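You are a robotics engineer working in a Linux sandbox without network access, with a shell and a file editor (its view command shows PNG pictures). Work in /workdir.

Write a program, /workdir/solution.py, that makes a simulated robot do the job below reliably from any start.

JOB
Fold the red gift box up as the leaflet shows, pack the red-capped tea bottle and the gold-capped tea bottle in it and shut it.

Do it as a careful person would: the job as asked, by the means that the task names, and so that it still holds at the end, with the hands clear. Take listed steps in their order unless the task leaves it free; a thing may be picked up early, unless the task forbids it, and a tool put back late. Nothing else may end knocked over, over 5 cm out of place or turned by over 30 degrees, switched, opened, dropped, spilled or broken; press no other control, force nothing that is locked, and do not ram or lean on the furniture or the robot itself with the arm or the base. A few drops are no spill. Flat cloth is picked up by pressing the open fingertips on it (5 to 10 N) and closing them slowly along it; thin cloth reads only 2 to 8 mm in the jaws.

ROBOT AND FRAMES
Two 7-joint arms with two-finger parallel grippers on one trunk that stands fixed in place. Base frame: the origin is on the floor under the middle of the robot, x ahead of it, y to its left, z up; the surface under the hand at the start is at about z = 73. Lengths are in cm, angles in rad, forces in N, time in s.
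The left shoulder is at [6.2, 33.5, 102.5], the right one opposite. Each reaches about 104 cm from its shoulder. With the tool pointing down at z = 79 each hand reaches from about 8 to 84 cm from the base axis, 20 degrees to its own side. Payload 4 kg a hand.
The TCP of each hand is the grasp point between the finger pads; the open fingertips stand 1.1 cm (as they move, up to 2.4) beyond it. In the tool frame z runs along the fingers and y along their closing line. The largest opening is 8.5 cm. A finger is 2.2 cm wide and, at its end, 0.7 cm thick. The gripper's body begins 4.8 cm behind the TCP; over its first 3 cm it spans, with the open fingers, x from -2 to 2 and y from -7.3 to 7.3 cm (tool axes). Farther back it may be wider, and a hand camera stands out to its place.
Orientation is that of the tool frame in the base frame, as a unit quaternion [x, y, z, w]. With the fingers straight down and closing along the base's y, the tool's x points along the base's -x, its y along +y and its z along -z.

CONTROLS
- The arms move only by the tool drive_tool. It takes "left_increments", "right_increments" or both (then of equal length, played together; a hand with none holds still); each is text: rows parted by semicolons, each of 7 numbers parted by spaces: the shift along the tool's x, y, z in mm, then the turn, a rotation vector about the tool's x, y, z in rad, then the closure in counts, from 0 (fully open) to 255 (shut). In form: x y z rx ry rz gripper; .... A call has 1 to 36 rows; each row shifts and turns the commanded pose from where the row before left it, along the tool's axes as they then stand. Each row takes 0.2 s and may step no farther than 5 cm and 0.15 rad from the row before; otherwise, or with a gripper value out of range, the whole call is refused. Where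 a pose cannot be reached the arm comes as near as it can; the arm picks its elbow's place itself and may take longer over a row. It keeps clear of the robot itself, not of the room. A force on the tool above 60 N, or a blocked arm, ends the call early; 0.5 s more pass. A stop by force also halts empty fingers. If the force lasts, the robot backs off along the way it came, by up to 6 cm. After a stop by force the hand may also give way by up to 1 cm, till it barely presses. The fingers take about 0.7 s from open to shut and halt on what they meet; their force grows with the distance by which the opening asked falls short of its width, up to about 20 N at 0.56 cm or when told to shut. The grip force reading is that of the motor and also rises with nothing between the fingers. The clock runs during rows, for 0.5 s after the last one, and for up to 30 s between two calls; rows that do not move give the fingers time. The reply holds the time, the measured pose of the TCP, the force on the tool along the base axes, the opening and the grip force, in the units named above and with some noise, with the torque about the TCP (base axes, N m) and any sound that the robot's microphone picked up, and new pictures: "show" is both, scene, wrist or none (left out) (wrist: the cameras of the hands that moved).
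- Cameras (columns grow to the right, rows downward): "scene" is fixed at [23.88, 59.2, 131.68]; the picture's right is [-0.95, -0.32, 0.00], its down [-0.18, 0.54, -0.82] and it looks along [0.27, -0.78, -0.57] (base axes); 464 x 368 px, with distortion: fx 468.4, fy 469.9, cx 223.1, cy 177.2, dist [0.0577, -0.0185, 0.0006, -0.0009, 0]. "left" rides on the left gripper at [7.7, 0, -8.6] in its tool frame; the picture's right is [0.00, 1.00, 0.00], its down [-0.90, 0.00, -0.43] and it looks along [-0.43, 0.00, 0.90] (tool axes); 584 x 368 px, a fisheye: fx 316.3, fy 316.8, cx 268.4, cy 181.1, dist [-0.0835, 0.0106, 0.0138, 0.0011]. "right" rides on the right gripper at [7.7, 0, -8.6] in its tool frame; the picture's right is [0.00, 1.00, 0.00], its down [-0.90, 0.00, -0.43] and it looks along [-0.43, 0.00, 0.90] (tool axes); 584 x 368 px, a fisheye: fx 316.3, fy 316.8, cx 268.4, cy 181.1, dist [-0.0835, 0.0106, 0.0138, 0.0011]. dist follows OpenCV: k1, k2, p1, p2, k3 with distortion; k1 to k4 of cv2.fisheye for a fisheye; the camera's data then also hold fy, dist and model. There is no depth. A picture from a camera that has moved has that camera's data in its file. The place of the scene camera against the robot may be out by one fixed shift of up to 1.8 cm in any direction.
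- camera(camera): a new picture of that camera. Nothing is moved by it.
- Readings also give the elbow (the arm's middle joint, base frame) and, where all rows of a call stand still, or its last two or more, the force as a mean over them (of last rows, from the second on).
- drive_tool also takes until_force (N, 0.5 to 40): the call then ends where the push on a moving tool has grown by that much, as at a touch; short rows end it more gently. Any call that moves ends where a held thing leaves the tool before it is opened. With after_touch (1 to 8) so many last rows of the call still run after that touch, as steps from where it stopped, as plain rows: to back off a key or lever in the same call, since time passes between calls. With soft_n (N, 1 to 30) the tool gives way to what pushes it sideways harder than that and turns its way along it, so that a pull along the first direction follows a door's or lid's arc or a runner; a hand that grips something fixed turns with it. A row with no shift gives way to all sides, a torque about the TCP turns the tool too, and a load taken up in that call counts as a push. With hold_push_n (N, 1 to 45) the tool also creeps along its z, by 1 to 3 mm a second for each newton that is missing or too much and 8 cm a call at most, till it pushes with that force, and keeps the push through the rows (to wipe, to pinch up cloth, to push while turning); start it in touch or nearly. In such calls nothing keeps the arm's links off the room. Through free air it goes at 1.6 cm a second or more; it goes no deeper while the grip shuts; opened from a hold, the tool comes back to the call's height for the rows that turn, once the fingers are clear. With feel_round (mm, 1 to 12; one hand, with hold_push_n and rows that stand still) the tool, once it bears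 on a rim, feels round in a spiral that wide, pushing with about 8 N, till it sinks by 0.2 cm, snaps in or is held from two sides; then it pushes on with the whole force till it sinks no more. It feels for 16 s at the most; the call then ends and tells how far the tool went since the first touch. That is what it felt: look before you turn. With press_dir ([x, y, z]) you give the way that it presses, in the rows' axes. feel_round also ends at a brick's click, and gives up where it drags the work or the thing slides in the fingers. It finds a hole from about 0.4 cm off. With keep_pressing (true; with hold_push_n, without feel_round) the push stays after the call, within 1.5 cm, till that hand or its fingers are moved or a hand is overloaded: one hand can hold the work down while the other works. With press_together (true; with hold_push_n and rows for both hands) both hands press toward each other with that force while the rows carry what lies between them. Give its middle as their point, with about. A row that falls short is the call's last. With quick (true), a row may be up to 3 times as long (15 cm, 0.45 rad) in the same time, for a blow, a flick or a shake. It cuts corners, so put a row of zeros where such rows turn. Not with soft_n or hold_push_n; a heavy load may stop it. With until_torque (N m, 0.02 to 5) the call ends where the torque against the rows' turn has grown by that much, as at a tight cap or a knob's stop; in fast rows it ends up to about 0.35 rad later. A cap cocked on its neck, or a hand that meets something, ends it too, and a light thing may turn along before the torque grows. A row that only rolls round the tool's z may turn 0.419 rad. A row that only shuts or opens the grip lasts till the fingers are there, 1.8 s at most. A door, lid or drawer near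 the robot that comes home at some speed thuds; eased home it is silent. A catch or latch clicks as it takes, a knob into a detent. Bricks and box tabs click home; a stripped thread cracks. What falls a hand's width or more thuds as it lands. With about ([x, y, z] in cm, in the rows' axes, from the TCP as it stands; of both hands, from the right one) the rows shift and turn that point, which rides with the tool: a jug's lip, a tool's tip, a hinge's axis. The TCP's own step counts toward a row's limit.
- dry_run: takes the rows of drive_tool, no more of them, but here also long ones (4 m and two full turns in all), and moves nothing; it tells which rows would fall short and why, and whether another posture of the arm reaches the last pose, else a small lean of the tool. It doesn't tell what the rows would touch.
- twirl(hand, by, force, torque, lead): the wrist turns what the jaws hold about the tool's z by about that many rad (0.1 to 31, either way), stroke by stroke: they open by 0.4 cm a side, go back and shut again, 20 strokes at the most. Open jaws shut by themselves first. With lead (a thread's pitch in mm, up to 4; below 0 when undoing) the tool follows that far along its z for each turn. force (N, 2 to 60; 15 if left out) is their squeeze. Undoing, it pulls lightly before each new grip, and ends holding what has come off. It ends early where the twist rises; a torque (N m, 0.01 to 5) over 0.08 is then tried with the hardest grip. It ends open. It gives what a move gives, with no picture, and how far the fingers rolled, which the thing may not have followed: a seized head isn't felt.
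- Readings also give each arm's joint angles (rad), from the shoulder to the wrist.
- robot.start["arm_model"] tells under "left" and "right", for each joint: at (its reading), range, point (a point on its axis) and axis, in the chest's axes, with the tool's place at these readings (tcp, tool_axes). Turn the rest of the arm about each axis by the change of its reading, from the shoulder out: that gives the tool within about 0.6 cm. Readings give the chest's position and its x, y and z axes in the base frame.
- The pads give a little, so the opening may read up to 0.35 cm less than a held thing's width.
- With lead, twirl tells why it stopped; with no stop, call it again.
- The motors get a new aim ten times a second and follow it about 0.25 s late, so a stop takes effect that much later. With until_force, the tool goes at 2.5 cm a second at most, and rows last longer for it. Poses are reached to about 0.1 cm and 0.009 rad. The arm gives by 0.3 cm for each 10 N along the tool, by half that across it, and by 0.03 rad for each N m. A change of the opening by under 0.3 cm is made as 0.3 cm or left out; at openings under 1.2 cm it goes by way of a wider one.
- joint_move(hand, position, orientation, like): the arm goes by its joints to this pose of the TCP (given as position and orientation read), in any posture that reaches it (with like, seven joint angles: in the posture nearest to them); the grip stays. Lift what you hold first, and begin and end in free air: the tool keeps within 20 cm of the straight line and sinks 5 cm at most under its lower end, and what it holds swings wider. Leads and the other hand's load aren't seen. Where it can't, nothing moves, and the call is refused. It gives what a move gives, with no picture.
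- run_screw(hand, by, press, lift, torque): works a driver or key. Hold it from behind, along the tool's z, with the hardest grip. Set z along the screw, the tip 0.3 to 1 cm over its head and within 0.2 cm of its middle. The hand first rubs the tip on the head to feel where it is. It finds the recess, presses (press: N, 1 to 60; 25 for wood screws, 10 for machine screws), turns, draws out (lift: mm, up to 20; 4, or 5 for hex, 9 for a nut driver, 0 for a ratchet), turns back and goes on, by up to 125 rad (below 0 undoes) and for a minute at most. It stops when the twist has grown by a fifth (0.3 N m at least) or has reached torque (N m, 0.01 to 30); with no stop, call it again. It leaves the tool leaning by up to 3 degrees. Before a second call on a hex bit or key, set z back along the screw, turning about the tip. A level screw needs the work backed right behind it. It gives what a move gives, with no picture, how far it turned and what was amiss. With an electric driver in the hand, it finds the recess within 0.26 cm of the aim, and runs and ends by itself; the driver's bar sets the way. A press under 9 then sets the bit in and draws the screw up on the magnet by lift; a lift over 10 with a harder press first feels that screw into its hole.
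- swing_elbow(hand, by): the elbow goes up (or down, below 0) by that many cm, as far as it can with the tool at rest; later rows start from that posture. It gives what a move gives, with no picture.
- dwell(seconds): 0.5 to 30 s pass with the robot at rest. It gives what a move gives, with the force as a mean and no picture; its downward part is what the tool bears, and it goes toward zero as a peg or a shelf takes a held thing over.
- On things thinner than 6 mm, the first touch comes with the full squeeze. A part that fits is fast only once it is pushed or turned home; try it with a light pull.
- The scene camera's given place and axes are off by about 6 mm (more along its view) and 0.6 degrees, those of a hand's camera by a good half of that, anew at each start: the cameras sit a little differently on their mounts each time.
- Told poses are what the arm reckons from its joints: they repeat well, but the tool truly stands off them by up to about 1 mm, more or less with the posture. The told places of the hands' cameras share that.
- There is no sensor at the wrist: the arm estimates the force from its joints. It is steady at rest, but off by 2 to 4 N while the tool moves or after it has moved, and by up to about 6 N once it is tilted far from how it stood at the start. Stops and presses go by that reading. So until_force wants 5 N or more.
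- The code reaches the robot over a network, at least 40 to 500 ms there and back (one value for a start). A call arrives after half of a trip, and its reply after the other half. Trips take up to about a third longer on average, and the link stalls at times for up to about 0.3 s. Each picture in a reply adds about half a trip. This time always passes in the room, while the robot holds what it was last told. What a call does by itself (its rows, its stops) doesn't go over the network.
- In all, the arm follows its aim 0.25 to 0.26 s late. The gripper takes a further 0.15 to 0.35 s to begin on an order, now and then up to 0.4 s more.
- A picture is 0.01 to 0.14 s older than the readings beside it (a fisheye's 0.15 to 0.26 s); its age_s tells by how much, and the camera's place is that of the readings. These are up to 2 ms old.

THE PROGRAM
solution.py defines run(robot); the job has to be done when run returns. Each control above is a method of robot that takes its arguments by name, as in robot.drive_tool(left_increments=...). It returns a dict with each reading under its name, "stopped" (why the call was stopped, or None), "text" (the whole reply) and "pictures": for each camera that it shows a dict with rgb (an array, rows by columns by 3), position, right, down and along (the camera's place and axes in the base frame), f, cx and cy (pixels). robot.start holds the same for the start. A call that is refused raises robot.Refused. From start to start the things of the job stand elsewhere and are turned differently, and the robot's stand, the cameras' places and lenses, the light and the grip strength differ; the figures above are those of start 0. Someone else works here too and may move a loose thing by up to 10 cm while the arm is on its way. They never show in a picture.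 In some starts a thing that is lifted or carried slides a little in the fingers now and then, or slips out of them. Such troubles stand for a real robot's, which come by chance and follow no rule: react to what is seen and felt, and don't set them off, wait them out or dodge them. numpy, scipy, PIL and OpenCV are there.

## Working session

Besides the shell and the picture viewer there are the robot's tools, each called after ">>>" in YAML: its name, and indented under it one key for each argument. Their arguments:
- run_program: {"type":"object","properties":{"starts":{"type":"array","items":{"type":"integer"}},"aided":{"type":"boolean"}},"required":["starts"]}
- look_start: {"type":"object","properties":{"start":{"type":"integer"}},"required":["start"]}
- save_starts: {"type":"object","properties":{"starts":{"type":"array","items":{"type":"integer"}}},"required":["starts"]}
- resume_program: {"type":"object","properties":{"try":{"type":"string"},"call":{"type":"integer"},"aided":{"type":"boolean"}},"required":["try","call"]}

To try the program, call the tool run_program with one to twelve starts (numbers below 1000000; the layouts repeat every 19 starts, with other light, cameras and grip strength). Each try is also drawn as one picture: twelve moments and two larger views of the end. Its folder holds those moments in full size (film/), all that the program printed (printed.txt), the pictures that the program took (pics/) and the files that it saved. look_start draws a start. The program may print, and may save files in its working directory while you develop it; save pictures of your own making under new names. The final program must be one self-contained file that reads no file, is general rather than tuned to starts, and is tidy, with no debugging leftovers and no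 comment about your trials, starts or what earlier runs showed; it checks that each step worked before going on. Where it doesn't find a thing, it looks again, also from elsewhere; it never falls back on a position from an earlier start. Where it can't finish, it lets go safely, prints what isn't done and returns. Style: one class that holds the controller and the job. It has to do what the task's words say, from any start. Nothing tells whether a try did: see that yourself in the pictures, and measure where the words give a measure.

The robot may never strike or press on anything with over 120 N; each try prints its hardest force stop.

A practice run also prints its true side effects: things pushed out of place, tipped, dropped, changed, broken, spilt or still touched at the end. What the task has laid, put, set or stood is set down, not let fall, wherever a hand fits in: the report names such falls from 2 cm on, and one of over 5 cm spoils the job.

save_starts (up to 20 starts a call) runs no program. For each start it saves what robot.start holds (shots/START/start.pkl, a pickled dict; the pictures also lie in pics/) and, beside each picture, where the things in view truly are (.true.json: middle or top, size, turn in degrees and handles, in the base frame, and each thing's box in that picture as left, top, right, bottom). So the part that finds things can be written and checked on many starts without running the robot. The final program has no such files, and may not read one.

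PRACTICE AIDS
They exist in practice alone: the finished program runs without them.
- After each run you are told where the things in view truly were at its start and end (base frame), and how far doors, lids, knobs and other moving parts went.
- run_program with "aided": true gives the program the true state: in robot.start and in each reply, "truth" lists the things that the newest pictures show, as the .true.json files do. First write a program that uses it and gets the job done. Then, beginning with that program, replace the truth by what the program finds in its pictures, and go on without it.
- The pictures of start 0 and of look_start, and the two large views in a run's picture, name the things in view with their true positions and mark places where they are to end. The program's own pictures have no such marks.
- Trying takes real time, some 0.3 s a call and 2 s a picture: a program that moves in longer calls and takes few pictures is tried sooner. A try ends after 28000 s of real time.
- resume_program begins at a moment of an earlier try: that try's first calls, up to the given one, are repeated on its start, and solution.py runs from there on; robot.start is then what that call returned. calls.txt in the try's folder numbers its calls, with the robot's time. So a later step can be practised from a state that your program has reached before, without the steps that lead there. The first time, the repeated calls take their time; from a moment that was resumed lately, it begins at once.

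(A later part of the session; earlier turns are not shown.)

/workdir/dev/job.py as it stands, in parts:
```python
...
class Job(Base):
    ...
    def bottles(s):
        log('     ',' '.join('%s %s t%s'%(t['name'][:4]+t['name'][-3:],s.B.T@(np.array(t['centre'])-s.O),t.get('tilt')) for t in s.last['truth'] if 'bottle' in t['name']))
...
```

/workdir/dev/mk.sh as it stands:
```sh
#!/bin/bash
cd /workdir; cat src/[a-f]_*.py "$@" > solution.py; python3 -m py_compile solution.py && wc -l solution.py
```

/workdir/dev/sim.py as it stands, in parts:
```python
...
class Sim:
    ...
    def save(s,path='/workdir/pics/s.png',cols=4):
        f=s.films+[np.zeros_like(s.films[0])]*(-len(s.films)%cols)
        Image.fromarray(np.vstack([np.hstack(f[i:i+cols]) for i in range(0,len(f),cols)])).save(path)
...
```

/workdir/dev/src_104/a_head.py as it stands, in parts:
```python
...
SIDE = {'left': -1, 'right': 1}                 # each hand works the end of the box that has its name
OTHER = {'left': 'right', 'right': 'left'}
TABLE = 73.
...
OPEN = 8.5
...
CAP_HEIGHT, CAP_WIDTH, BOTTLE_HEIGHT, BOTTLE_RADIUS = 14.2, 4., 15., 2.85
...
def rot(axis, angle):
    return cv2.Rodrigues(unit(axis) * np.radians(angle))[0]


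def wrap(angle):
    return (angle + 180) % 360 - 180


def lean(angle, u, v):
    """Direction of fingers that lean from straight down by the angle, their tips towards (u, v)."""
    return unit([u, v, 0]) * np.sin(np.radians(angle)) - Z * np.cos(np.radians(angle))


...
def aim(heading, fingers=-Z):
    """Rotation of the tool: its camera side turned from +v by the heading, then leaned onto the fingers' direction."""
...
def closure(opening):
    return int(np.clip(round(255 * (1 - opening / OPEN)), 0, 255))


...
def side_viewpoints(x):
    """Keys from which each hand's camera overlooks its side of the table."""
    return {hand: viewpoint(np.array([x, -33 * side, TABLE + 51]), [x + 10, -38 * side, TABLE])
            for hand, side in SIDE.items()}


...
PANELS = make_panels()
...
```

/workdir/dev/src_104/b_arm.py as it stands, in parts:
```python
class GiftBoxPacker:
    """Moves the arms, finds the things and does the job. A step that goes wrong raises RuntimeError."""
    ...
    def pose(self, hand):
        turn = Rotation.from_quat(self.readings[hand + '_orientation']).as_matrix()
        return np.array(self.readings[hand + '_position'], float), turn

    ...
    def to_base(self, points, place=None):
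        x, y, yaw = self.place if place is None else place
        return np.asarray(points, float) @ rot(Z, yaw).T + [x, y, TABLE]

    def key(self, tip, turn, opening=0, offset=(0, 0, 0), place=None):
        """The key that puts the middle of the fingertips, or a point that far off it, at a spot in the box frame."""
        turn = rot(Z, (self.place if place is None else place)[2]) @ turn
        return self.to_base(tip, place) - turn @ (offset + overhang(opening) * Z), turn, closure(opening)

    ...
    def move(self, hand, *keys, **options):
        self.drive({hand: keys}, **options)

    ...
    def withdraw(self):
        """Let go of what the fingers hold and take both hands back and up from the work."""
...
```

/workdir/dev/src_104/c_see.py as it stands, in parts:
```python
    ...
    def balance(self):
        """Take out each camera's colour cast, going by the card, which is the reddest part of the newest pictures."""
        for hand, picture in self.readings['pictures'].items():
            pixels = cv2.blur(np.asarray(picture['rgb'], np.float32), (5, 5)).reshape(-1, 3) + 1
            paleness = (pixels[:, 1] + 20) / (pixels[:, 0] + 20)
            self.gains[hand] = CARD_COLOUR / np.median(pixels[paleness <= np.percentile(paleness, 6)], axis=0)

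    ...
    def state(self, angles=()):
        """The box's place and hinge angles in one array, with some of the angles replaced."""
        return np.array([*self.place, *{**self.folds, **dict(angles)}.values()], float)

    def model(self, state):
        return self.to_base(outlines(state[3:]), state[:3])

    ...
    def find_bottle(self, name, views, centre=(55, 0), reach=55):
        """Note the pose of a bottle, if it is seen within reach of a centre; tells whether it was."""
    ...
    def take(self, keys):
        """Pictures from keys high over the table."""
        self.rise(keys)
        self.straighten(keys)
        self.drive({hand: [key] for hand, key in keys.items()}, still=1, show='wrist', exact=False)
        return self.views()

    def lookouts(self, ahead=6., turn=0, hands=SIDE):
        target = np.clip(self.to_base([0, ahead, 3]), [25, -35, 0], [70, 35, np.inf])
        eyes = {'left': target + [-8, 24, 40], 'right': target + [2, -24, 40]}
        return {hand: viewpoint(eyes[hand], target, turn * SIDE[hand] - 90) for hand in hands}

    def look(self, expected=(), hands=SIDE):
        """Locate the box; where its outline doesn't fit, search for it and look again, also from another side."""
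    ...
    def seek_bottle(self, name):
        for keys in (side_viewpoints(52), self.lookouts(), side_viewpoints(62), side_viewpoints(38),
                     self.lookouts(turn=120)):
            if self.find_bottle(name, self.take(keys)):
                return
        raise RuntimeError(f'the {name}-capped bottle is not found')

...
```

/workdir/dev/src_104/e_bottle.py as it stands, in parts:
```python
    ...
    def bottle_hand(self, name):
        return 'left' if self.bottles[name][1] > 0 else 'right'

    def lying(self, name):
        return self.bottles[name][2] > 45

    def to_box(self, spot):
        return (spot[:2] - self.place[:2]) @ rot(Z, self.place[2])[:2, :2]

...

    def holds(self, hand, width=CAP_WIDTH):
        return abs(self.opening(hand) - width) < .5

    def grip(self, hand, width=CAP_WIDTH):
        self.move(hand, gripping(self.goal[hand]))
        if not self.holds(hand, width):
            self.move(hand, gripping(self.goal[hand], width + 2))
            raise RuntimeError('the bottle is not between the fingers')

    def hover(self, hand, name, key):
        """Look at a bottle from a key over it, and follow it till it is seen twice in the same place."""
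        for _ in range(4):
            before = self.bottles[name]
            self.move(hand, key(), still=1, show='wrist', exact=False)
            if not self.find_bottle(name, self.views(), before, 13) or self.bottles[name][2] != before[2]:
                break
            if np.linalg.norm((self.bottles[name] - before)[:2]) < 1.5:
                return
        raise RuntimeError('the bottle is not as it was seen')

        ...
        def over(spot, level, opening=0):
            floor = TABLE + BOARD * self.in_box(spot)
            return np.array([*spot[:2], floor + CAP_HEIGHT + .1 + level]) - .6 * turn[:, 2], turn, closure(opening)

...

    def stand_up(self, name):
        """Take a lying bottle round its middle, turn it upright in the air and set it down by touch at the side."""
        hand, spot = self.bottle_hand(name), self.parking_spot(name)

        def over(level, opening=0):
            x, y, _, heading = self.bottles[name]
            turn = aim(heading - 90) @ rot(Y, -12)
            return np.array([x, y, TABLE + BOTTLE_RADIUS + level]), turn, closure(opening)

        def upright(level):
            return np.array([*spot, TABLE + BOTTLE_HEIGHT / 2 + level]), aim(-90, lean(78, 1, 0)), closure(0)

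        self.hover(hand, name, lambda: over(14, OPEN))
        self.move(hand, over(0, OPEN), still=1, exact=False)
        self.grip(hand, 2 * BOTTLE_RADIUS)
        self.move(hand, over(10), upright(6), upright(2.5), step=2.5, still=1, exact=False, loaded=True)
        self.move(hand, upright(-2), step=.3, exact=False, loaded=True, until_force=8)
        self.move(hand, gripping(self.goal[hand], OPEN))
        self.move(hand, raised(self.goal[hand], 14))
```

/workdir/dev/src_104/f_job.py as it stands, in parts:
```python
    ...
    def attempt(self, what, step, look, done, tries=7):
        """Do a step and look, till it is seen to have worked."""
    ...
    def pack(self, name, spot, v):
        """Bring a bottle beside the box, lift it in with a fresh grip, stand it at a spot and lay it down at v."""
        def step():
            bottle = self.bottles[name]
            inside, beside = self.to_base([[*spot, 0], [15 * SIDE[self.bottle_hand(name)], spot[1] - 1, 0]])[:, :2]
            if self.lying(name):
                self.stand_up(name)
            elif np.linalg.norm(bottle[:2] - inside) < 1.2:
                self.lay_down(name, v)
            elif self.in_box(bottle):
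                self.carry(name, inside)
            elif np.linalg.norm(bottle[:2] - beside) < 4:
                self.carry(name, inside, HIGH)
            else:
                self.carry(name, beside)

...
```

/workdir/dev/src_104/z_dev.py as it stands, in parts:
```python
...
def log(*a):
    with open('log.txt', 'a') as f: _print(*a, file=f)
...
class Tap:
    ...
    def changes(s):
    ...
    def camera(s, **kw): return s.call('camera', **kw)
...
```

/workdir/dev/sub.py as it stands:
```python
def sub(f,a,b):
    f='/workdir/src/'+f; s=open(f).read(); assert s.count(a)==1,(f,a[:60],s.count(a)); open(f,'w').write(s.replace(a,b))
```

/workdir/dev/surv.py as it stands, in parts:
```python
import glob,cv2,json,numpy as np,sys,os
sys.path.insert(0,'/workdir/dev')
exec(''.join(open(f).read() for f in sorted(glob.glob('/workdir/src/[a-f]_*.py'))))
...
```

```bash
cd /workdir; sed -n 200,330p src/a_head.py; sed -n 120,300p src/c_see.py; cat src/z_dev.py; for r in 065_start673 077_start813 077_start873 091_start1010 097_start1010; do echo $r; grep "left the tool" runs/$r/printed.txt | cut -c1-110; done
```

```text
                                  key=SCORE)
    return best, state


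def sample(image, pixels):
    """An image's values at pixels, 0 beyond its border."""
    return map_coordinates(image, [pixels[..., 1], pixels[..., 0]], output=float, order=1)


def ramp(values, zero, one):
    return np.clip((values - zero) / (one - zero), 0, 1)


def grid(*axes):
    """All combinations of the values along the axes."""
    return np.stack(np.meshgrid(*axes, indexing='ij'), axis=-1).astype(float)


def rings(*sections):
    """Points round an upright bottle, from its middle, and their normals; a section is (radius, height, slope)."""
    turns = Rotation.from_rotvec(np.outer(np.linspace(0, 2 * np.pi, 12, endpoint=False), Z))
    return (np.vstack([turns.apply([radius, 0, height - BOTTLE_HEIGHT / 2]) for radius, height, _ in sections]),
            np.vstack([turns.apply(rot(Y, -slope) @ X) for *_, slope in sections]))


def bottle_points(poses, part):
    """A part's points and normals for bottles at poses: x and y of the middle, tilt (0 or 90) and heading."""
    turns = Rotation.from_euler('yz', poses[:, 2:], degrees=True).inv().as_matrix()
    middles = np.column_stack([poses[:, :2], TABLE + np.where(poses[:, 2], BOTTLE_RADIUS, BOTTLE_HEIGHT / 2)])
    return middles[:, None] + part[0] @ turns, part[1] @ turns


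CAP = rings((1.8, 15, 90), (1.9, 13.6, 0))
TEA = rings((2.3, 12.2, 45), (2.7, 11.3, 25), (2.6, 1, 0))
BODY = rings(*[(2.6, height, 0) for height in (3, 5.5, 8)])
CELLS = grid(np.arange(10, 100, .5), np.arange(-70, 70, .5), [TABLE])[:, :, 0]


            state, self.mounts = unpack(change)
        self.place, self.folds = state[:3], dict(zip(PANELS, state[3:]))

    def agreement(self, views):
        """The share of the box's visible silhouette that lies along an edge of the card."""
        points, on_edge, visible = self.model(self.state()), 0, 1
        for view in views:
            pixels = self.project(view, points)
            rim = distance_transform_edt(silhouette(pixels, view.card.shape))
            on_edge += self.find_edges(view, self.state(), 3.5)[0].sum()
            visible += ((sample(rim, pixels) < 1.5) & (sample(view.known, pixels) > .9)).sum()
        return on_edge / visible

    def locate(self, views, expected):
        """Find the box's place and angles, starting both from the angles expected and from those that it had."""
        starts = [self.state(expected), self.state()] if expected else [self.state()]
        self.refine(views, max((self.fit_hinges(views, start, expected) for start in starts), key=SCORE)[1])

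    def search(self, views):
        """Find the box anywhere before the robot."""
        starts = grid([36, 52], [-12, 12], range(0, 360, 45)).reshape(-1, 3)
        self.refine(views, max((self.fit_place(views, np.array([*place, *self.folds.values()])) for place in starts),
                               key=SCORE)[1])

    def check_unmoved(self, views):
        """Break a step off if the box seems moved; each time it does, it takes a larger shift to do so again."""
        score, state = self.fit_place(views, self.state())
        shift = np.linalg.norm(self.model(state) - self.model(self.state()), axis=1).mean()
        if shift > .9 + .4 * self.alarms and score > 1.012 * self.match(views, self.state()):
            self.alarms += 1
            raise RuntimeError('the box has moved')

    # ------------------------------------------------------------------ finding the table and the bottles

    def map_table(self, views):
        """Find the table's near edge, the leaflet's stand, and how much room there is round each cell of the table."""
        pixels = [self.project(view, CELLS) for view in views]
        card = np.array([sample(view.card, seen) for view, seen in zip(views, pixels)])
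        bare = np.array([sample(view.colours['table'] * view.known, seen) for view, seen in zip(views, pixels)])
        x, y = CELLS[:, 0, 0], CELLS[0, :, 1]
        share = bare.sum(axis=0) @ (np.abs(y) < 45) / ((card < -.5).sum(axis=0) @ (np.abs(y) < 45) + 50)
        self.near = x[np.argmax(share > .45)]
        free = cv2.medianBlur((np.maximum(bare, card).max(axis=0) > .5).astype(np.uint8), 5)
        self.far = x[np.argmax((x > self.near + 30) & (free[:, np.abs(y) < 25].mean(axis=1) < .7) | (x == x[-1]))]
        for bottle in self.bottles.values():
            free[np.linalg.norm(CELLS[..., :2] - bottle[:2], axis=-1) < 8] = 1
        self.room = .5 * distance_transform_edt(free)

    def parking_spot(self, name):
        """A free spot for a bottle, to the side of where the box is worked on."""
        wanted = [63, 45 * np.sign(self.bottles[name][1])]
        cost = np.linalg.norm(CELLS[..., :2] - wanted, axis=-1) + 5 * np.maximum(6 - self.room, 0)
        return CELLS.reshape(-1, 3)[cost.argmin(), :2]

    def bottle_scores(self, name, views, poses):
        """How well the colours of cap, tea and body fit a bottle at each of the poses, from 0 to 1."""
        scores = 1.
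        for colour, part, unseen in ((name, CAP, 0), ('tea', TEA, 0), ('other', BODY, .8)):
            points, normals = bottle_points(poses, part)
            hits, weights = 2 * unseen, 2
            for view in views:
                pixels, sight = self.project(view, points), view.position - points
                weight = ramp((sight * normals).sum(axis=-1) / np.linalg.norm(sight, axis=-1), .1, .7)
                weight *= sample(view.known, pixels)
                hits += (weight * sample(view.colours[colour], pixels)).sum(axis=1)
                weights += weight.sum(axis=1)
            scores *= hits / weights
        return scores

    def fit_bottle(self, name, views, centre, reach, lying):
        """The best score and pose of a standing or lying bottle within reach of a centre."""
        for view in views:
            for other in self.bottles.keys() - {name}:
                view.colours['tea'] *= 1 - self.hull(view, bottle_points(self.bottles[other][None], TEA)[0])
        steps, headings = np.arange(-reach, reach + .1, 1.5 if lying else 1), range(0, 360 if lying else 1, 15)
        poses = grid(centre[0] + steps, centre[1] + steps, [90 * lying], headings).reshape(-1, 4)
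        poses = poses[(poses[:, 0] > PLATFORM) & (poses[:, 0] < 90)]
        scores = np.concatenate([self.bottle_scores(name, views, part) for part in np.array_split(poses, 8)])
        fine = np.linspace(-1.2, 1.2, 17)
        poses = poses[scores.argmax()] + grid(fine, fine, [0], 8 * fine[::2] if lying else [0]).reshape(-1, 4)
        scores = self.bottle_scores(name, views, poses)
        return scores.max(), poses[scores >= .97 * scores.max()].mean(axis=0)

    def find_bottle(self, name, views, centre=(55, 0), reach=55):
        """Note the pose of a bottle, if it is seen within reach of a centre; tells whether it was."""
        score, pose = self.fit_bottle(name, views, centre, reach, lying=False)
        if score < .35:
            score, pose = max((score, pose), self.fit_bottle(name, views, centre, reach, lying=True), key=SCORE)
        if score > .2:
            self.bottles[name] = pose
        return score > .2

    # ------------------------------------------------------------------ looking

    def take(self, keys):
        """Pictures from keys high over the table."""
        self.rise(keys)
        self.straighten(keys)
        self.drive({hand: [key] for hand, key in keys.items()}, still=1, show='wrist', exact=False)
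        return self.views()

    def lookouts(self, ahead=6., turn=0, hands=SIDE):
        target = np.clip(self.to_base([0, ahead, 3]), [25, -35, 0], [70, 35, np.inf])
        eyes = {'left': target + [-8, 24, 40], 'right': target + [2, -24, 40]}
        return {hand: viewpoint(eyes[hand], target, turn * SIDE[hand] - 90) for hand in hands}

    def look(self, expected=(), hands=SIDE):
        """Locate the box; where its outline doesn't fit, search for it and look again, also from another side."""
        loops = np.split(outlines(self.state(expected)[3:]), BREAKS)
        ahead = max([6] + [loop[:, 1].mean() / 2 + 1 for name, loop in zip(PANELS, loops) if name in expected])
        folds = self.folds
        for turn in (0, 0, 120):
            views = self.take(self.lookouts(ahead, turn, hands))
            self.locate(views, expected)
            if self.agreement(views) > .45:
                return views
            self.folds = folds
            self.search(views)
            self.folds = folds
        raise RuntimeError('the box is not found in the shape that it should have')

    def approach(self, paths):
        """Bring hands over the box, and make sure that it is still where it was seen."""
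        self.drive(paths, still=1, show='wrist')
        self.check_unmoved(self.views())

    def watch(self, hand):
        """The same check, by the camera of a hand that waits."""
        self.readings = {**self.readings, 'pictures': self.robot.camera(camera=hand)['pictures']}
        self.check_unmoved(self.views())

    def seek_bottle(self, name):
        for keys in (side_viewpoints(52), self.lookouts(), side_viewpoints(62), side_viewpoints(38),
                     self.lookouts(turn=120)):
            if self.find_bottle(name, self.take(keys)):
                return
        raise RuntimeError(f'the {name}-capped bottle is not found')

    def survey(self):
        """Find the flat blank, correct the cameras by it, and find the bottles and the free room on the table."""
        self.rise({hand: gripping(lifted(key, 33)) for hand, key in self.goal.items()})
        self.straighten(self.lookouts())
        self.take(self.lookouts())
        self.balance()
        for _ in range(3):
            pairs = [self.take(self.lookouts())]
            self.search(pairs[0])
            pairs += map(self.take, (self.lookouts(), self.lookouts(turn=120), side_viewpoints(52)))
            views = sum(pairs, [])
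            self.refine(views, self.fit_place(views, self.state())[1], calibrate=True)
            if min(map(self.agreement, pairs)) > .45:
                break
            self.mounts = {hand: np.zeros(6) for hand in SIDE}
        for name in ('gold', 'red'):
            if not self.find_bottle(name, views):
                self.seek_bottle(name)
        self.map_table(views)



import sys, pickle, traceback
np.set_printoptions(precision=2, suppress=True, linewidth=200)
SHORT = {'red gift box ': '', 'lid wing': 'wing', ' flap': ''}
ABBR = {'left ': 'L', 'right ': 'R', 'front ': 'f', 'back ': 'b', 'outer wall': 'out', 'inner wall': 'in', 'wall top': 'top'}
def log(*a):
    with open('log.txt', 'a') as f: _print(*a, file=f)
def abbr(n):
    for a, b in ABBR.items(): n = n.replace(a, b)
    return n
class Tap:
    """logs each call"""
    def __init__(s, robot): s.r = robot; s.start = robot.start; s.Refused = robot.Refused; s.n = 0; s.job = None; s.seen = {}; s.true = {}; s.take(robot.start)
    def take(s, r):
        for t in r.get('truth') or []:
            n = t['name']
            for a, b in SHORT.items(): n = n.replace(a, b)
            s.true[n] = t
    def changes(s):
        out = []
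        for n, t in s.true.items():
            if 'now' in t and n in PANELS:
                if abs(t['now'] - s.seen.get(n, 0)) > 1.4: out.append('%s=%.0f' % (abbr(n), t['now'])); s.seen[n] = t['now']
            elif n == 'red gift box' or n.endswith('tea bottle'):
                x = np.array([*t['centre'], t['yaw'] / 5 if 'box' in n else 0, t['tilt'] / 5])
                if np.abs(x - s.seen.get(n, 0)).max() > .15:
                    out.append('%s@%.1f,%.1f,%s%s' % ('' if 'box' in n else n[:3], *t['centre'][:2], '%.0f' % t['yaw'] if 'box' in n else '%.1f' % t['centre'][2], ' t%.0f' % t['tilt'] if t['tilt'] > .5 else '')); s.seen[n] = x
        return ' '.join(sorted(out))
    def call(s, name, **kw):
        where = [f for f in traceback.extract_stack()[:-2] if f.name not in ('play', 'drive', 'move', '<lambda>', 'astride', 'wait', 'note', 'grip')][-1]
        try: r = getattr(s.r, name)(**kw)
        except s.r.Refused as e: log('   ! refused', name, e); raise
        s.n += 1; s.take(r); s.clock = r.get('clock', getattr(s, 'clock', 0)); j = s.job; B = rot(Z, j.place[2]); parts = []
        for h in SIDE:
            if h + '_increments' in kw or kw.get('hand') == h:
                R = Rotation.from_quat(r[h + '_orientation']).as_matrix(); o = r[h + '_opening']
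                tip = B.T @ (np.array(r[h + '_position']) + R[:, 2] * overhang(o) - j.to_base([0, 0, 0])); q = np.array(r[h + '_joint angles'])
                lim = np.array([3.05, 2.2, 3.05, 2.53, 3.05, 2.04, 3.05]) - np.abs(q)
                parts.append('%s(%.1f %.1f %.1f) F(%.0f %.0f %.0f)%s%s%s' % (h[0].upper(), *tip, *B.T @ r[h + '_contact_force'], ' o%.2f' % o if .1 < o < 8.3 else '', ' J%d=%.2f' % (lim.argmin() + 1, q[lim.argmin()]) if lim.min() < .2 else '', ' elb%.0f' % r[h + '_elbow'][2] if r[h + '_elbow'][2] < 100 else ''))
        log('[%d %.0fs] %s:%d' % (s.n, r.get('clock', s.clock), where.name, where.lineno), *parts, '|', s.changes())
        for l in r['text'].split('\n'):
            if l.strip() and not l.startswith(('left_', 'right_', 'clock', 'chest', 'left joints allow', 'right joints allow', 'stops so far', 'hardest press')): log('   !', l[:250])
        return r
    def drive_tool(s, **kw): return s.call('drive_tool', **kw)
    def joint_move(s, **kw): return s.call('joint_move', **kw)
    def dwell(s, **kw): return s.call('dwell', **kw)
    def camera(s, **kw): return s.call('camera', **kw)
    def swing_elbow(s, **kw): return s.call('swing_elbow', **kw)
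class Dev(GiftBoxPacker):
    def __init__(s, robot):
        super().__init__(Tap(robot)); s.robot.job = s; s.records = []
    def record(s, kind, **kw):
        s.records.append(dict(kind=kind, n=s.robot.n, hands=list(s.readings['pictures']), true=dict(s.robot.true), place=s.place.copy(), folds=dict(s.folds), mounts=dict(s.mounts), bottles=dict(s.bottles),
                              readings={k: v for k, v in s.readings.items() if k.endswith(('_position', '_orientation', '_opening'))}, **kw))
        with open('records.pkl', 'wb') as f: pickle.dump(s.records, f)
    def truth(s):
        T = s.robot.true
        if 'red gift box' not in T: return s.place, s.folds
        b = T['red gift box']
        return np.array([*b['centre'][:2], b['yaw']], float), {n: T[n]['now'] if n in T and 'now' in T[n] else s.folds[n] for n in PANELS}
    def views(s):
        s.record('views'); return super().views()
    def locate(s, views, expected):
        s.record('look', expected=dict(expected)); super().locate(views, expected); p, f = s.truth(); e = s.place - p
        log('    V box %.1f,%.1f,%.1f err %.2f %.2f %.1f agree %.2f' % (*s.place, e[0], e[1], wrap(e[2]), s.agreement(views)), *['%s=%.0f(%.0f)' % (abbr(n), s.folds[n], f[n]) for n in PANELS if n in expected and len(expected) < 4 or abs(f[n] - s.folds[n]) > 10 or 'outer' in n and n in expected])
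    def check_unmoved(s, views):
        score, state = s.fit_place(views, s.state())
        log('    V hover shift %.2f gain %.3f' % (np.linalg.norm(s.model(state) - s.model(s.state()), axis=1).mean(), score / max(s.match(views, s.state()), 1)))
        super().check_unmoved(views)
    def map_table(s, views):
        super().map_table(views); log('    V table', s.near, s.far, s.mounts)
    def fit_bottle(s, name, views, centre, reach, lying):
        r = super().fit_bottle(name, views, centre, reach, lying); t = s.robot.true.get(name + '-capped tea bottle')
        log('    V bottle', name, '%.2f' % r[0], r[1], t and 'err %.2f' % np.linalg.norm(r[1][:2] - t['centre'][:2])); return r
_print = print
def print(*a): _print(*a); log('PRINT', *a)
def run(robot):
    job = Dev(robot)
    try: job.run()
    except Exception as e: log(traceback.format_exc()); _print('CRASH', repr(e)[:150])
    log('END', job.robot.changes())
065_start673
While trying to pack the red-capped bottle: stopped in row 4 (left hand): the held thing left the tool; the co
077_start813
While trying to pack the red-capped bottle: stopped in row 5 (left hand): the held thing left the tool; the co
077_start873
While trying to pack the red-capped bottle: stopped in row 4 (left hand): the held thing left the tool; the co
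091_start1010
While trying to pack the red-capped bottle: stopped in row 4 (left hand): the held thing left the tool; the co
097_start1010
While trying to pack the red-capped bottle: stopped in row 5 (left hand): the held thing left the tool; the co
```

```bash
cd /workdir; cat > /tmp/e.py <<'E'
import sys; sys.path.insert(0,'/workdir/dev')
from sub import sub
sub('e_bottle.py','''    def holds(self, hand, width=CAP_WIDTH):''','''    def hemmed_in(self, name):
        """Whether standing card leaves the open hand no room round a bottle's middle."""
        points = self.model(self.state())
        return np.any((np.linalg.norm(points[:, :2] - self.bottles[name][:2], axis=1) < 9) & (points[:, 2] > TABLE + 3))

    def holds(self, hand, width=CAP_WIDTH):''')
sub('e_bottle.py','''    def hover(self, hand, name, key):''','''    def reach_for(self, hand, key, width):
        """Feel the way down to a lying bottle, and grip it."""
        self.move(hand, key, step=.5, still=1, exact=False, until_force=8)
        if np.linalg.norm(self.pose(hand)[0] - key[0]) > 1:
            raise RuntimeError('the fingers do not get round the bottle')
        self.grip(hand, width)

    def hover(self, hand, name, key):''')
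sub('e_bottle.py','''    def stand_up(self, name):
''','''    def over_lying(self, name, level, opening=0):
        """The key that far over a grip round a lying bottle's middle."""
        x, y, _, heading = self.bottles[name]
        return np.array([x, y, TABLE + BOTTLE_RADIUS + level]), aim(heading - 90) @ rot(Y, -12), closure(opening)

    def pull_clear(self, name):
        """Draw a bottle that lies close to the box aside by its cap, with the hand leaning away from the box."""
        hand = self.bottle_hand(name)
        self.hover(hand, name, lambda: self.over_lying(name, 20, OPEN))
        x, y, _, heading = self.bottles[name]
        cap = [x, y, TABLE + BOTTLE_RADIUS] + (CAP_HEIGHT - BOTTLE_HEIGHT / 2) * rot(Z, heading)[:, 0]
        nearest = self.to_base([*np.clip(self.to_box(cap), [-8, -5.5], [8, 18]), 0])
        turn = aim(wrap(2 * heading) / 2 - 90, lean(33, *(nearest - cap)[:2]))

        def at(back, opening=0, aside=0):
            return cap - (1 + back) * turn[:, 2] - aside * SIDE[hand] * Y, turn, closure(opening)

        self.move(hand, at(20, 5.6), at(9, 5.6))
        self.reach_for(hand, at(0, 5.6), CAP_WIDTH)
        self.move(hand, at(.4), at(.4, aside=12), step=1, loaded=True)
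        self.move(hand, at(.4, 5.6, 12), still=2)
        self.move(hand, at(12, 5.6, 12), step=2)

    def stand_up(self, name):
''')
sub('e_bottle.py','''        def over(level, opening=0):
            x, y, _, heading = self.bottles[name]
            turn = aim(heading - 90) @ rot(Y, -12)
            return np.array([x, y, TABLE + BOTTLE_RADIUS + level]), turn, closure(opening)

''','')
sub('e_bottle.py','''        self.hover(hand, name, lambda: over(14, OPEN))
        self.move(hand, over(0, OPEN), still=1, exact=False)
        self.grip(hand, 2 * BOTTLE_RADIUS)
        self.move(hand, over(10), upright(6), upright(2.5), step=2.5, still=1, exact=False, loaded=True)
''','''        self.hover(hand, name, lambda: self.over_lying(name, 14, OPEN))
        self.reach_for(hand, self.over_lying(name, 0, OPEN), 2 * BOTTLE_RADIUS)
        self.move(hand, self.over_lying(name, 10), upright(6), upright(2.5),
                  step=2.5, still=1, exact=False, loaded=True)
''')
sub('f_job.py','''            if self.lying(name):
                self.stand_up(name)
            elif np.linalg''','''            if self.lying(name) and self.hemmed_in(name):
                self.pull_clear(name)
            elif self.lying(name):
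                self.stand_up(name)
            elif np.linalg''')
E
python3 /tmp/e.py; sed -n 1,60p src/c_see.py
cat > /tmp/r.py <<'E'
@guarded
def run(robot):
    s = resume(robot, None, 0)
    s.attempt = lambda *a, **k: GiftBoxPacker.attempt(s, *a, **k)
    s.take(s.lookouts()); 
    s.look()
    s.seek_bottle('gold'); s.seek_bottle('red')
    s.look()
    s.pack('red', (5, .5), 3)
    log('END', s.robot.changes())
E
dev/mk.sh src/z_dev.py src/r.py /tmp/r.py
```

```text
    # ------------------------------------------------------------------ pictures

    def balance(self):
        """Take out each camera's colour cast, going by the card, which is the reddest part of the newest pictures."""
        for hand, picture in self.readings['pictures'].items():
            pixels = cv2.blur(np.asarray(picture['rgb'], np.float32), (5, 5)).reshape(-1, 3) + 1
            paleness = (pixels[:, 1] + 20) / (pixels[:, 0] + 20)
            self.gains[hand] = CARD_COLOUR / np.median(pixels[paleness <= np.percentile(paleness, 6)], axis=0)

    def views(self):
        """The newest pictures, with maps of what their pixels show; `card` is -1 off the card and 0 where unsure."""
        views = []
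        for hand, picture in self.readings['pictures'].items():
            view = SimpleNamespace(hand=hand, lens=picture, position=np.array(picture['position'], float),
                                   axes=np.array([picture[axis] for axis in ('right', 'down', 'along')], float))
            image = cv2.GaussianBlur(np.asarray(picture['rgb'], np.float32), (0, 0), .7) + 1
            red, green, blue = cv2.split(image * self.gains[hand])
            card = (np.maximum(green, blue) < .56 * red) & (red > 35)
            hidden = cv2.dilate((~card & (red < 66)).astype(np.uint8), np.ones((5, 5))) & ~card | self.fingertips(view)
            view.known = 1. - hidden
            view.card, view.redness = view.known * (2. * card - 1), red - 1.35 * green
            view.small = cv2.resize(view.card, None, fx=.5, fy=.5, interpolation=cv2.INTER_AREA)
            middle = self.project(view, CELLS[60:110:2, 50:230:2])
            greener, bluer = (hue - np.median(sample(hue, middle)[sample(view.card, middle) < -.9])
                              for hue in (np.log(green / red), np.log(blue / green)))
            view.colours = {'red': 1. * card, 'tea': ramp(greener, .03, .12) * ramp(bluer, -.03, -.14),
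                            'gold': ramp(bluer, -.25, -.4) * ramp(np.abs(greener + .08), .24, .16),
                            'table': 1. * (np.abs(greener) < .1) * (np.abs(bluer) < .12)}
            view.colours['other'] = (1 - view.colours['table']) * ~card
            views.append(view)
        return views

    def fingertips(self, view):
        """The mask of a camera's own fingertips, which are not black like the rest of the gripper."""
        (position, turn), opening = self.pose(view.hand), self.opening(view.hand)
        corners = grid([-1.3, 1.3], opening / 2 + np.array([-.2, 1.5]), overhang(opening) + np.array([-5, .2]))
        return np.any([self.hull(view, position + corners * [1, side, 1] @ turn.T) for side in (-1, 1)], axis=0)

    def hull(self, view, points):
        """The mask that a convex thing with these corners covers."""
        corners = cv2.convexHull(self.project(view, points.reshape(-1, 3)).astype(np.int32))
        return cv2.fillConvexPoly(np.zeros(np.shape(view.lens['rgb'])[:2], np.uint8), corners, 1)

    def project(self, view, points, mounts=None):
        """The pixels at which a fisheye view shows points of the base frame."""
        mount, lens = (mounts or self.mounts)[view.hand], view.lens
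        axes = cv2.Rodrigues(mount[3:])[0] @ view.axes
        x, y, z = np.moveaxis((points - view.position) @ axes.T + mount[:3], -1, 0)
        radius = np.hypot(x, y) + 1e-9
        angle = np.minimum(np.arctan2(radius, z), 1.4)
        scale = angle * np.polyval([*lens['dist'][::-1], 1], angle ** 2) / radius
        return np.stack([lens['cx'] + lens['f'] * scale * x, lens['cy'] + lens['fy'] * scale * y], axis=-1)

    # ------------------------------------------------------------------ finding the box

    def state(self, angles=()):
        """The box's place and hinge angles in one array, with some of the angles replaced."""
        return np.array([*self.place, *{**self.folds, **dict(angles)}.values()], float)

    def model(self, state):
1435 solution.py
```

```bash
cd /workdir; python3 - <<'E'
import glob,os
from PIL import Image, ImageDraw
rs=sorted(glob.glob('runs/105_*'))
im=Image.new('RGB',(420*3,200*4))
for i,r in enumerate(rs):
    fs=sorted(glob.glob(r+'/pics/*_left.png'))
    for j,f in enumerate((fs[-5],fs[-1])):
        a=Image.open(f).convert('RGB').crop((170,40,380,240)); ImageDraw.Draw(a).text((3,3),r[-4:]+' '+os.path.basename(f)[:3],fill='yellow')
        im.paste(a,(420*(i%3)+210*j,200*(i//3)))
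im.save('/tmp/m.png')
E
```

```text
(no output)
```

View /tmp/m.png

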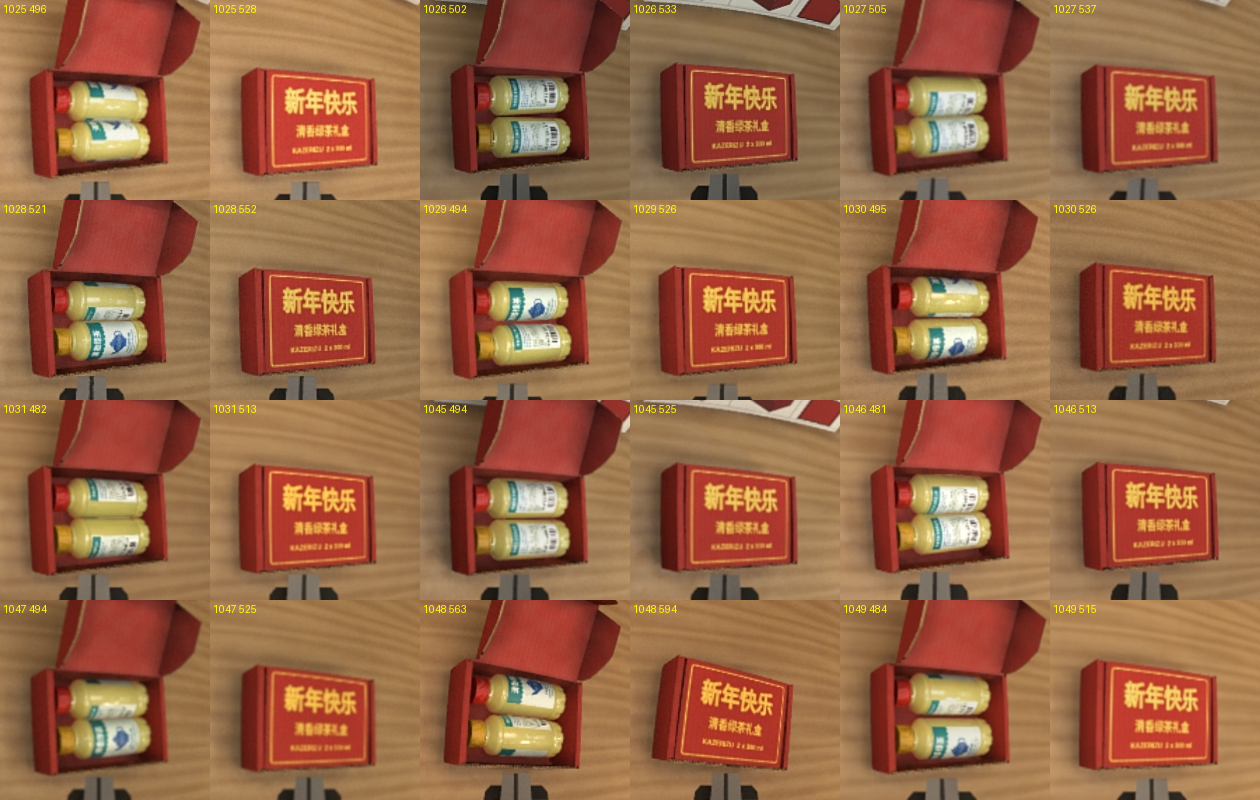

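>>> resume_program:
  try: "105_start1048"
  call: 390
  aided: true

```text
start 1048: the program ran to its end; ended at 1256 s after 97 calls; force stops 0; side effects: none; picture: runs/106_start1048/film.png
truly, at the start (base frame, cm): red gift box middle [44.4, 3.2, 73.1], turned -121.0 degrees; red-capped tea bottle middle [58.1, 43.1, 80.3], turned -9.0 degrees; red gift box inside top [44.8, 2.9, 73.3], turned -121.0 degrees; gold-capped tea bottle middle [65.6, -23.6, 80.3], turned -139.0 degrees; gold bottle cap middle [65.6, -23.6, 87.2], turned -139.0 degrees; red bottle cap middle [58.1, 43.1, 87.2], turned -9.0 degrees; red gift box right lid wing middle [55.9, -16.7, 73.1], turned to 0.0 degrees (shut 90.0, open 0.0); red gift box right back ear middle [46.5, -12.5, 73.1], turned to 0.0 degrees (shut 90.0, open 0.0); red gift box back wall middle [53.0, -2.1, 73.1], turned to -0.0 degrees (shut 90.0, open 0.0); red gift box lid middle [61.5, -7.2, 73.1], turned to -0.0 degrees (shut 90.0, open 0.0); red gift box right outer wall middle [37.7, -8.0, 73.1], turned to 0.0 degrees (shut 90.0, open 0.0); red gift box tuck flap middle [69.6, -12.1, 73.1], turned to -0.0 degrees (shut 90.0, open 0.0); red gift box right wall top middle [35.8, -11.1, 73.1], turned to 0.0 degrees (shut 90.0, open 0.0); red gift box left lid wing middle [67.3, 2.1, 73.1], turned to 0.0 degrees (shut 90.0, open 0.0); red gift box left front ear middle [42.4, 18.8, 73.1], turned to -0.0 degrees (shut 90.0, open 0.0); red gift box left back ear middle [59.3, 8.5, 73.1], turned to 0.0 degrees (shut 90.0, open 0.0)
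truly, at the end (base frame, cm): red gift box middle [51.9, -2.3, 73.1], turned -95.0 degrees; red-capped tea bottle middle [54.7, -2.5, 76.1], turned -5.0 degrees; red gift box inside top [52.3, -2.4, 73.3], turned -95.0 degrees; gold-capped tea bottle middle [62.8, -39.5, 80.3], turned -139.0 degrees; red gift box right lid wing middle [62.4, -12.0, 85.2], turned to 86.0 degrees (shut 90.0, open 0.0); gold bottle cap middle [62.8, -39.5, 87.2], turned -139.0 degrees; red gift box left wall top middle [52.7, 7.0, 79.9], turned to 88.4 degrees (shut 90.0, open 0.0); red gift box left lid wing middle [64.0, 5.3, 85.2], turned to 85.3 degrees (shut 90.0, open 0.0); red gift box tuck flap middle [68.9, -3.9, 88.8], turned to 83.1 degrees (shut 90.0, open 0.0); red gift box right wall top middle [51.0, -11.6, 79.9], turned to 90.2 degrees (shut 90.0, open 0.0); red gift box left outer wall middle [52.7, 7.3, 76.5], turned to 89.6 degrees (shut 90.0, open 0.0); red gift box left inner wall middle [52.7, 6.6, 76.6], turned to 91.0 degrees (shut 90.0, open 0.0); red gift box lid middle [64.2, -3.5, 83.0], turned to -61.9 degrees (shut 90.0, open 0.0); red gift box right outer wall middle [51.0, -11.9, 76.5], turned to 89.6 degrees (shut 90.0, open 0.0); red gift box right inner wall middle [51.0, -11.2, 76.5], turned to 89.2 degrees (shut 90.0, open 0.0); red bottle cap middle [55.3, 4.3, 76.0], turned -5.0 degrees
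truly, parts that move: red gift box right lid wing turns from 90 (shut) to 0 (open) degrees: 0 at the start, -3.1 to 147.4 on the way, 86 at the end; red gift box right back ear turns from 90 (shut) to 0 (open) degrees: 0 at the start, -0.4 to 146.3 on the way, 89.6 at the end; red gift box back wall turns from 90 (shut) to 0 (open) degrees: -0 at the start, -0 to 134.5 on the way, 90.2 at the end; red gift box lid turns from 90 (shut) to 0 (open) degrees: -0 at the start, -107.7 to 7.2 on the way, -61.9 at the end; red gift box right outer wall turns from 90 (shut) to 0 (open) degrees: 0 at the start, 0 to 90.5 on the way, 89.6 at the end; red gift box tuck flap turns from 90 (shut) to 0 (open) degrees: -0 at the start, -0 to 141.4 on the way, 83.1 at the end; red gift box right wall top turns from 90 (shut) to 0 (open) degrees: 0 at the start, 0 to 91.7 on the way, 90.2 at the end; red gift box left lid wing turns from 90 (shut) to 0 (open) degrees: 0 at the start, 0 to 145.4 on the way, 85.3 at the end
```

```bash
cd /workdir; grep -v -E "straighten|rise:|take:" runs/106_start1048/log.txt | cut -c1-170 | sed -n 1,70p
```

```text
[1 0s] resume:1404 | @51.5,-2.2,-92 Lfear=90 Lin=91 Lout=90 Ltop=88 Lwing=85 Rbear=90 Rfear=90 Rin=89 Rout=90 Rtop=90 Rwing=86 bwall=91 gol@62.8,-39.5,80.3 lid=-62 red@58
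   ! taken
[2 0s] resume:1404 | 
   ! taken
[3 0s] resume:1404 | 
   ! taken
    V box 52.1,-2.0,-92.6 err 0.63 0.20 -0.6 agree 0.53 fwall=0(90)
    V bottle gold 0.52 [ 63.25 -39.2    0.     0.  ] err 0.54
    V bottle red 0.20 [55.8 12.3  0.   0. ] err 3.23
    V bottle red 0.22 [ 58.95  11.68  90.   339.6 ] err 0.59
    V box 52.2,-2.0,-92.5 err 0.67 0.17 -0.5 agree 0.57 fwall=0(90)
[24 1067s] hover:1094 L(-14.1 6.0 21.8) F(-0 0 0) | 
    V bottle red 0.14 [61.03  7.05  0.    0.  ] err 4.62
    V bottle red 0.36 [ 58.89  10.94  90.   334.8 ] err 0.18
[25 1070s] pull_clear:1177 L(-15.1 12.3 9.5) F(1 -1 2) o5.64 | 
[26 1074s] reach_for:1085 L(-10.1 12.3 2.0) F(1 -1 2) o5.64 | @51.4,-2.5,-93
[27 1076s] reach_for:1088 L(-10.0 12.3 1.8) F(1 -1 2) o3.97 | 
[28 1080s] pull_clear:1179 L(-22.2 11.9 2.3) F(4 -1 6) o4.00 | red@58.8,22.6,75.8 t90
[29 1082s] pull_clear:1180 L(-22.4 11.8 2.5) F(2 -1 4) o5.59 | 
[30 1084s] pull_clear:1181 L(-28.6 11.8 12.1) F(3 0 2) o5.59 | 
    V box 52.1,-2.4,-93.7 err 0.69 0.12 -0.7 agree 0.55 fwall=0(90)
    V bottle red 0.01 [61.24 18.82  0.    0.  ] err 4.58
    V bottle red 0.07 [ 60.89  15.65  90.   265.2 ] err 7.36
    V bottle red 0.07 [63.  22.3  0.   0. ] err 4.22
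    V bottle red 0.46 [ 58.8   22.85  90.   339.6 ] err 0.15
    V box 52.0,-2.4,-93.8 err 0.62 0.12 -0.8 agree 0.55 fwall=0(90) Lbear=0(90)
[43 1117s] hover:1094 L(-25.7 4.8 15.8) F(-1 -0 2) | 
    V bottle red 0.04 [66.8 21.6  0.   0. ] err 8.08
    V bottle red 0.42 [ 58.96  22.6   90.   337.8 ] err 0.19
[44 1124s] reach_for:1085 L(-25.4 5.0 1.8) F(-0 3 4) | 
[45 1126s] reach_for:1088 L(-25.4 4.8 1.0) F(-0 2 6) o5.56 | 
[46 1132s] stand_up:1192 L(-48.0 9.8 9.6) F(3 2 -5) o5.51 | red@63.4,45.0,82.9 t2
[47 1135s] stand_up:1194 L(-48.0 9.7 7.0) F(3 1 -2) o5.51 | red@63.3,45.0,80.4 t2
   ! stopped in row 11 (left hand): the force on the tool changed by as much as was asked; the commanded pose now lies on the row's line, as far along as the tool got
[48 1137s] stand_up:1195 L(-48.0 8.8 7.2) F(3 1 -1) | red@63.5,45.0,80.3
[49 1138s] stand_up:1196 L(-48.0 8.8 21.2) F(4 1 -3) J4=2.39 | 
    V box 52.1,-2.4,-93.8 err 0.68 0.13 -0.8 agree 0.55 fwall=0(90) Lbear=0(90)
    V bottle red 0.00 [ 32.08 -22.37   0.     0.  ] err 74.34
    V bottle red 0.00 [ 32.08 -22.37  90.    -0.  ] err 74.34
    V bottle red 0.51 [63.45 44.85  0.    0.  ] err 0.16
    V box 52.1,-2.4,-93.7 err 0.68 0.11 -0.7 agree 0.55 fwall=0(90) Lbear=0(90)
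[62 1178s] hover:1094 L(-47.9 8.3 25.8) F(0 -0 1) | 
    V bottle red 0.35 [63.9  45.15  0.    0.  ] err 0.43
    V bottle red 0.03 [ 68.62  47.    90.   193.29] err 5.50
[63 1180s] carry:1121 L(-48.2 8.8 13.8) F(-1 2 1) | 
[64 1182s] carry:1122 L(-48.2 8.9 12.7) F(-1 3 1) o3.92 | red@63.5,45.1,80.4 t1
[65 1186s] bring:1113 L(-15.1 -0.4 14.2) F(-0 0 -2) o3.92 | red@52.2,12.7,81.8 t1
[66 1188s] bring:1116 L(-15.1 -0.4 14.2) F(0 1 -2) o3.92 | 
[67 1190s] bring:1116 L(-15.1 -0.4 12.7) F(-1 2 0) o3.92 | red@52.2,12.7,80.4 t1
[68 1192s] carry:1135 L(-15.1 -0.4 12.9) F(-1 1 1) o5.99 | red@52.2,12.6,80.3
[69 1193s] carry:1136 L(-15.0 -0.4 22.0) F(1 1 1) o5.99 | 
    V box 52.1,-2.3,-93.9 err 0.68 0.17 -0.9 agree 0.52 fwall=0(90) Lbear=0(90)
    V bottle red 0.27 [52.33 12.44  0.    0.  ] err 0.21
    V bottle red 0.07 [ 51.38  17.42  90.   281.8 ] err 4.88
[74 1203s] hover:1094 L(-14.7 -0.7 25.7) F(-0 1 2) | 
    V bottle red 0.22 [52.27 12.71  0.    0.  ] err 0.13
    V bottle red 0.09 [ 52.16   8.82  90.   267.6 ] err 3.78
[75 1205s] carry:1121 L(-15.0 -0.9 13.8) F(1 -0 2) | 
[76 1207s] carry:1122 L(-15.0 -0.9 12.6) F(1 -0 2) o3.92 | red@52.2,12.7,80.4 t1
[77 1207s] watch:617 | 
   ! taken
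    V hover shift 0.38 gain 1.002
[78 1211s] bring:1113 L(5.0 0.5 22.4) F(0 1 -2) o3.92 | red@52.2,-7.4,90.1 t1
[79 1215s] bring:1116 L(5.0 0.5 14.6) F(-1 0 -1) o3.92 | red@52.2,-7.4,82.3 t1
[80 1218s] bring:1116 L(5.0 0.6 13.0) F(-0 1 -2) o3.92 | red@52.3,-7.4,80.7 t1
[81 1219s] carry:1135 L(5.0 0.5 13.4) F(0 2 2) o5.99 | red@52.3,-7.5,80.6
[82 1221s] carry:1136 L(5.0 0.5 22.3) F(1 1 1) o5.99 | 
    V box 52.0,-2.4,-93.7 err 0.65 0.12 -0.7 agree 0.52 fwall=0(90) Lbear=0(90)
    V bottle red 0.39 [52.35 -7.21  0.    0.  ] err 0.30
[87 1232s] lay_down:1152 R(12.1 0.6 14.4) F(3 2 -1) o5.97 | 
```

```bash
cd /workdir; cat > /tmp/r.py <<'E'
from PIL import Image
@guarded
def run(robot):
    s = resume(robot, None, 0)
    s.attempt = lambda *a, **k: GiftBoxPacker.attempt(s, *a, **k)
    s.folds.update({n: 90 for n in PANELS if n not in ('bottom', 'lid')}); s.folds['lid'] = -62
    keep = s.readings; s.readings = {'pictures': {h: {'rgb': np.array(Image.open('/workdir/runs/105_start1048/pics/009_%s.png' % h).convert('RGB'))} for h in SIDE}}; s.balance(); s.readings = keep
    def true():
        s.robot.camera(camera='scene'); T = s.robot.true; m = np.array(T['red-capped tea bottle']['centre']); return m
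    def see():
        if not s.find_bottle('red', s.look(), s.place, 20): s.seek_bottle('red'); s.look()
    def clear():
        for _ in range(3):
            see()
            if not s.hemmed_in('red'): return log('CLEAR')
            try: s.pull_clear('red')
            except RuntimeError as e: log('TROUBLE', e); s.withdraw()
        raise RuntimeError('not clear')
    def put(side, v, heading, u=None):
        hand = s.bottle_hand('red')
        s.hover(hand, 'red', lambda: s.over_lying('red', 14, OPEN)); s.reach_for(hand, s.over_lying('red', 0, OPEN), 5.7)
        s.move(hand, s.over_lying('red', 20 if SIDE[hand] != side else 1.5), step=2)
        s.bottles['red'] = np.array([*s.to_base([side * 25, v, 0])[:2], 90, heading])
        if SIDE[hand] != side: s.move(OTHER[hand], side_viewpoints(52)[OTHER[hand]][:0] + (np.array([45., -55 * side, 115]),) + side_viewpoints(52)[OTHER[hand]][1:])
        s.move(hand, s.over_lying('red', 20 if SIDE[hand] != side else 1.5), s.over_lying('red', 0), step=2, still=1)
        s.move(hand, s.over_lying('red', 0, OPEN), still=2); s.move(hand, s.over_lying('red', 20, OPEN))
        see(); hand = s.bottle_hand('red')
        x, y, _, heading = s.bottles['red']
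        cap = [x, y, TABLE + BOTTLE_RADIUS] + 6.7 * rot(Z, heading)[:, 0]
        turn = aim(wrap(2 * heading) / 2 - 90, lean(33, 0, side))
        a = np.radians(heading - s.place[2])
        go = abs(s.to_box(s.bottles['red'])[0]) - (9.8 + 7.5 * abs(np.cos(a)) + 2.85 * abs(np.sin(a)) if u is None else u)
        at = lambda back, o=0, aside=0: (cap - (1 + back) * turn[:, 2] + aside * side * Y, turn, closure(o))
        s.move(hand, at(20, 5.6), at(9, 5.6), at(0, 5.6)); s.grip(hand)
        s.move(hand, at(.3), at(.3, 0, go), step=1); s.move(hand, at(.3, 4.6, go), still=2); s.move(hand, at(12, 4.6, go), step=2)
        log('PUT', side, v, heading)
    clear()
    for c in [(-1, -1, 0), (-1, -1, 90), (-1, -1, 180), (-1, -1, 270), (-1, 3, 135), (-1, -4, 225), (-1, 10, 315, 14), (-1, -10.5, 90, 6), (1, -1, 0), (1, -1, 90), (1, 2, 180), (1, -1, 270), (1, 9, 40, 14)]:
        put(*c); clear()
E
dev/mk.sh src/z_dev.py src/r.py /tmp/r.py
```

```text
1464 solution.py
```

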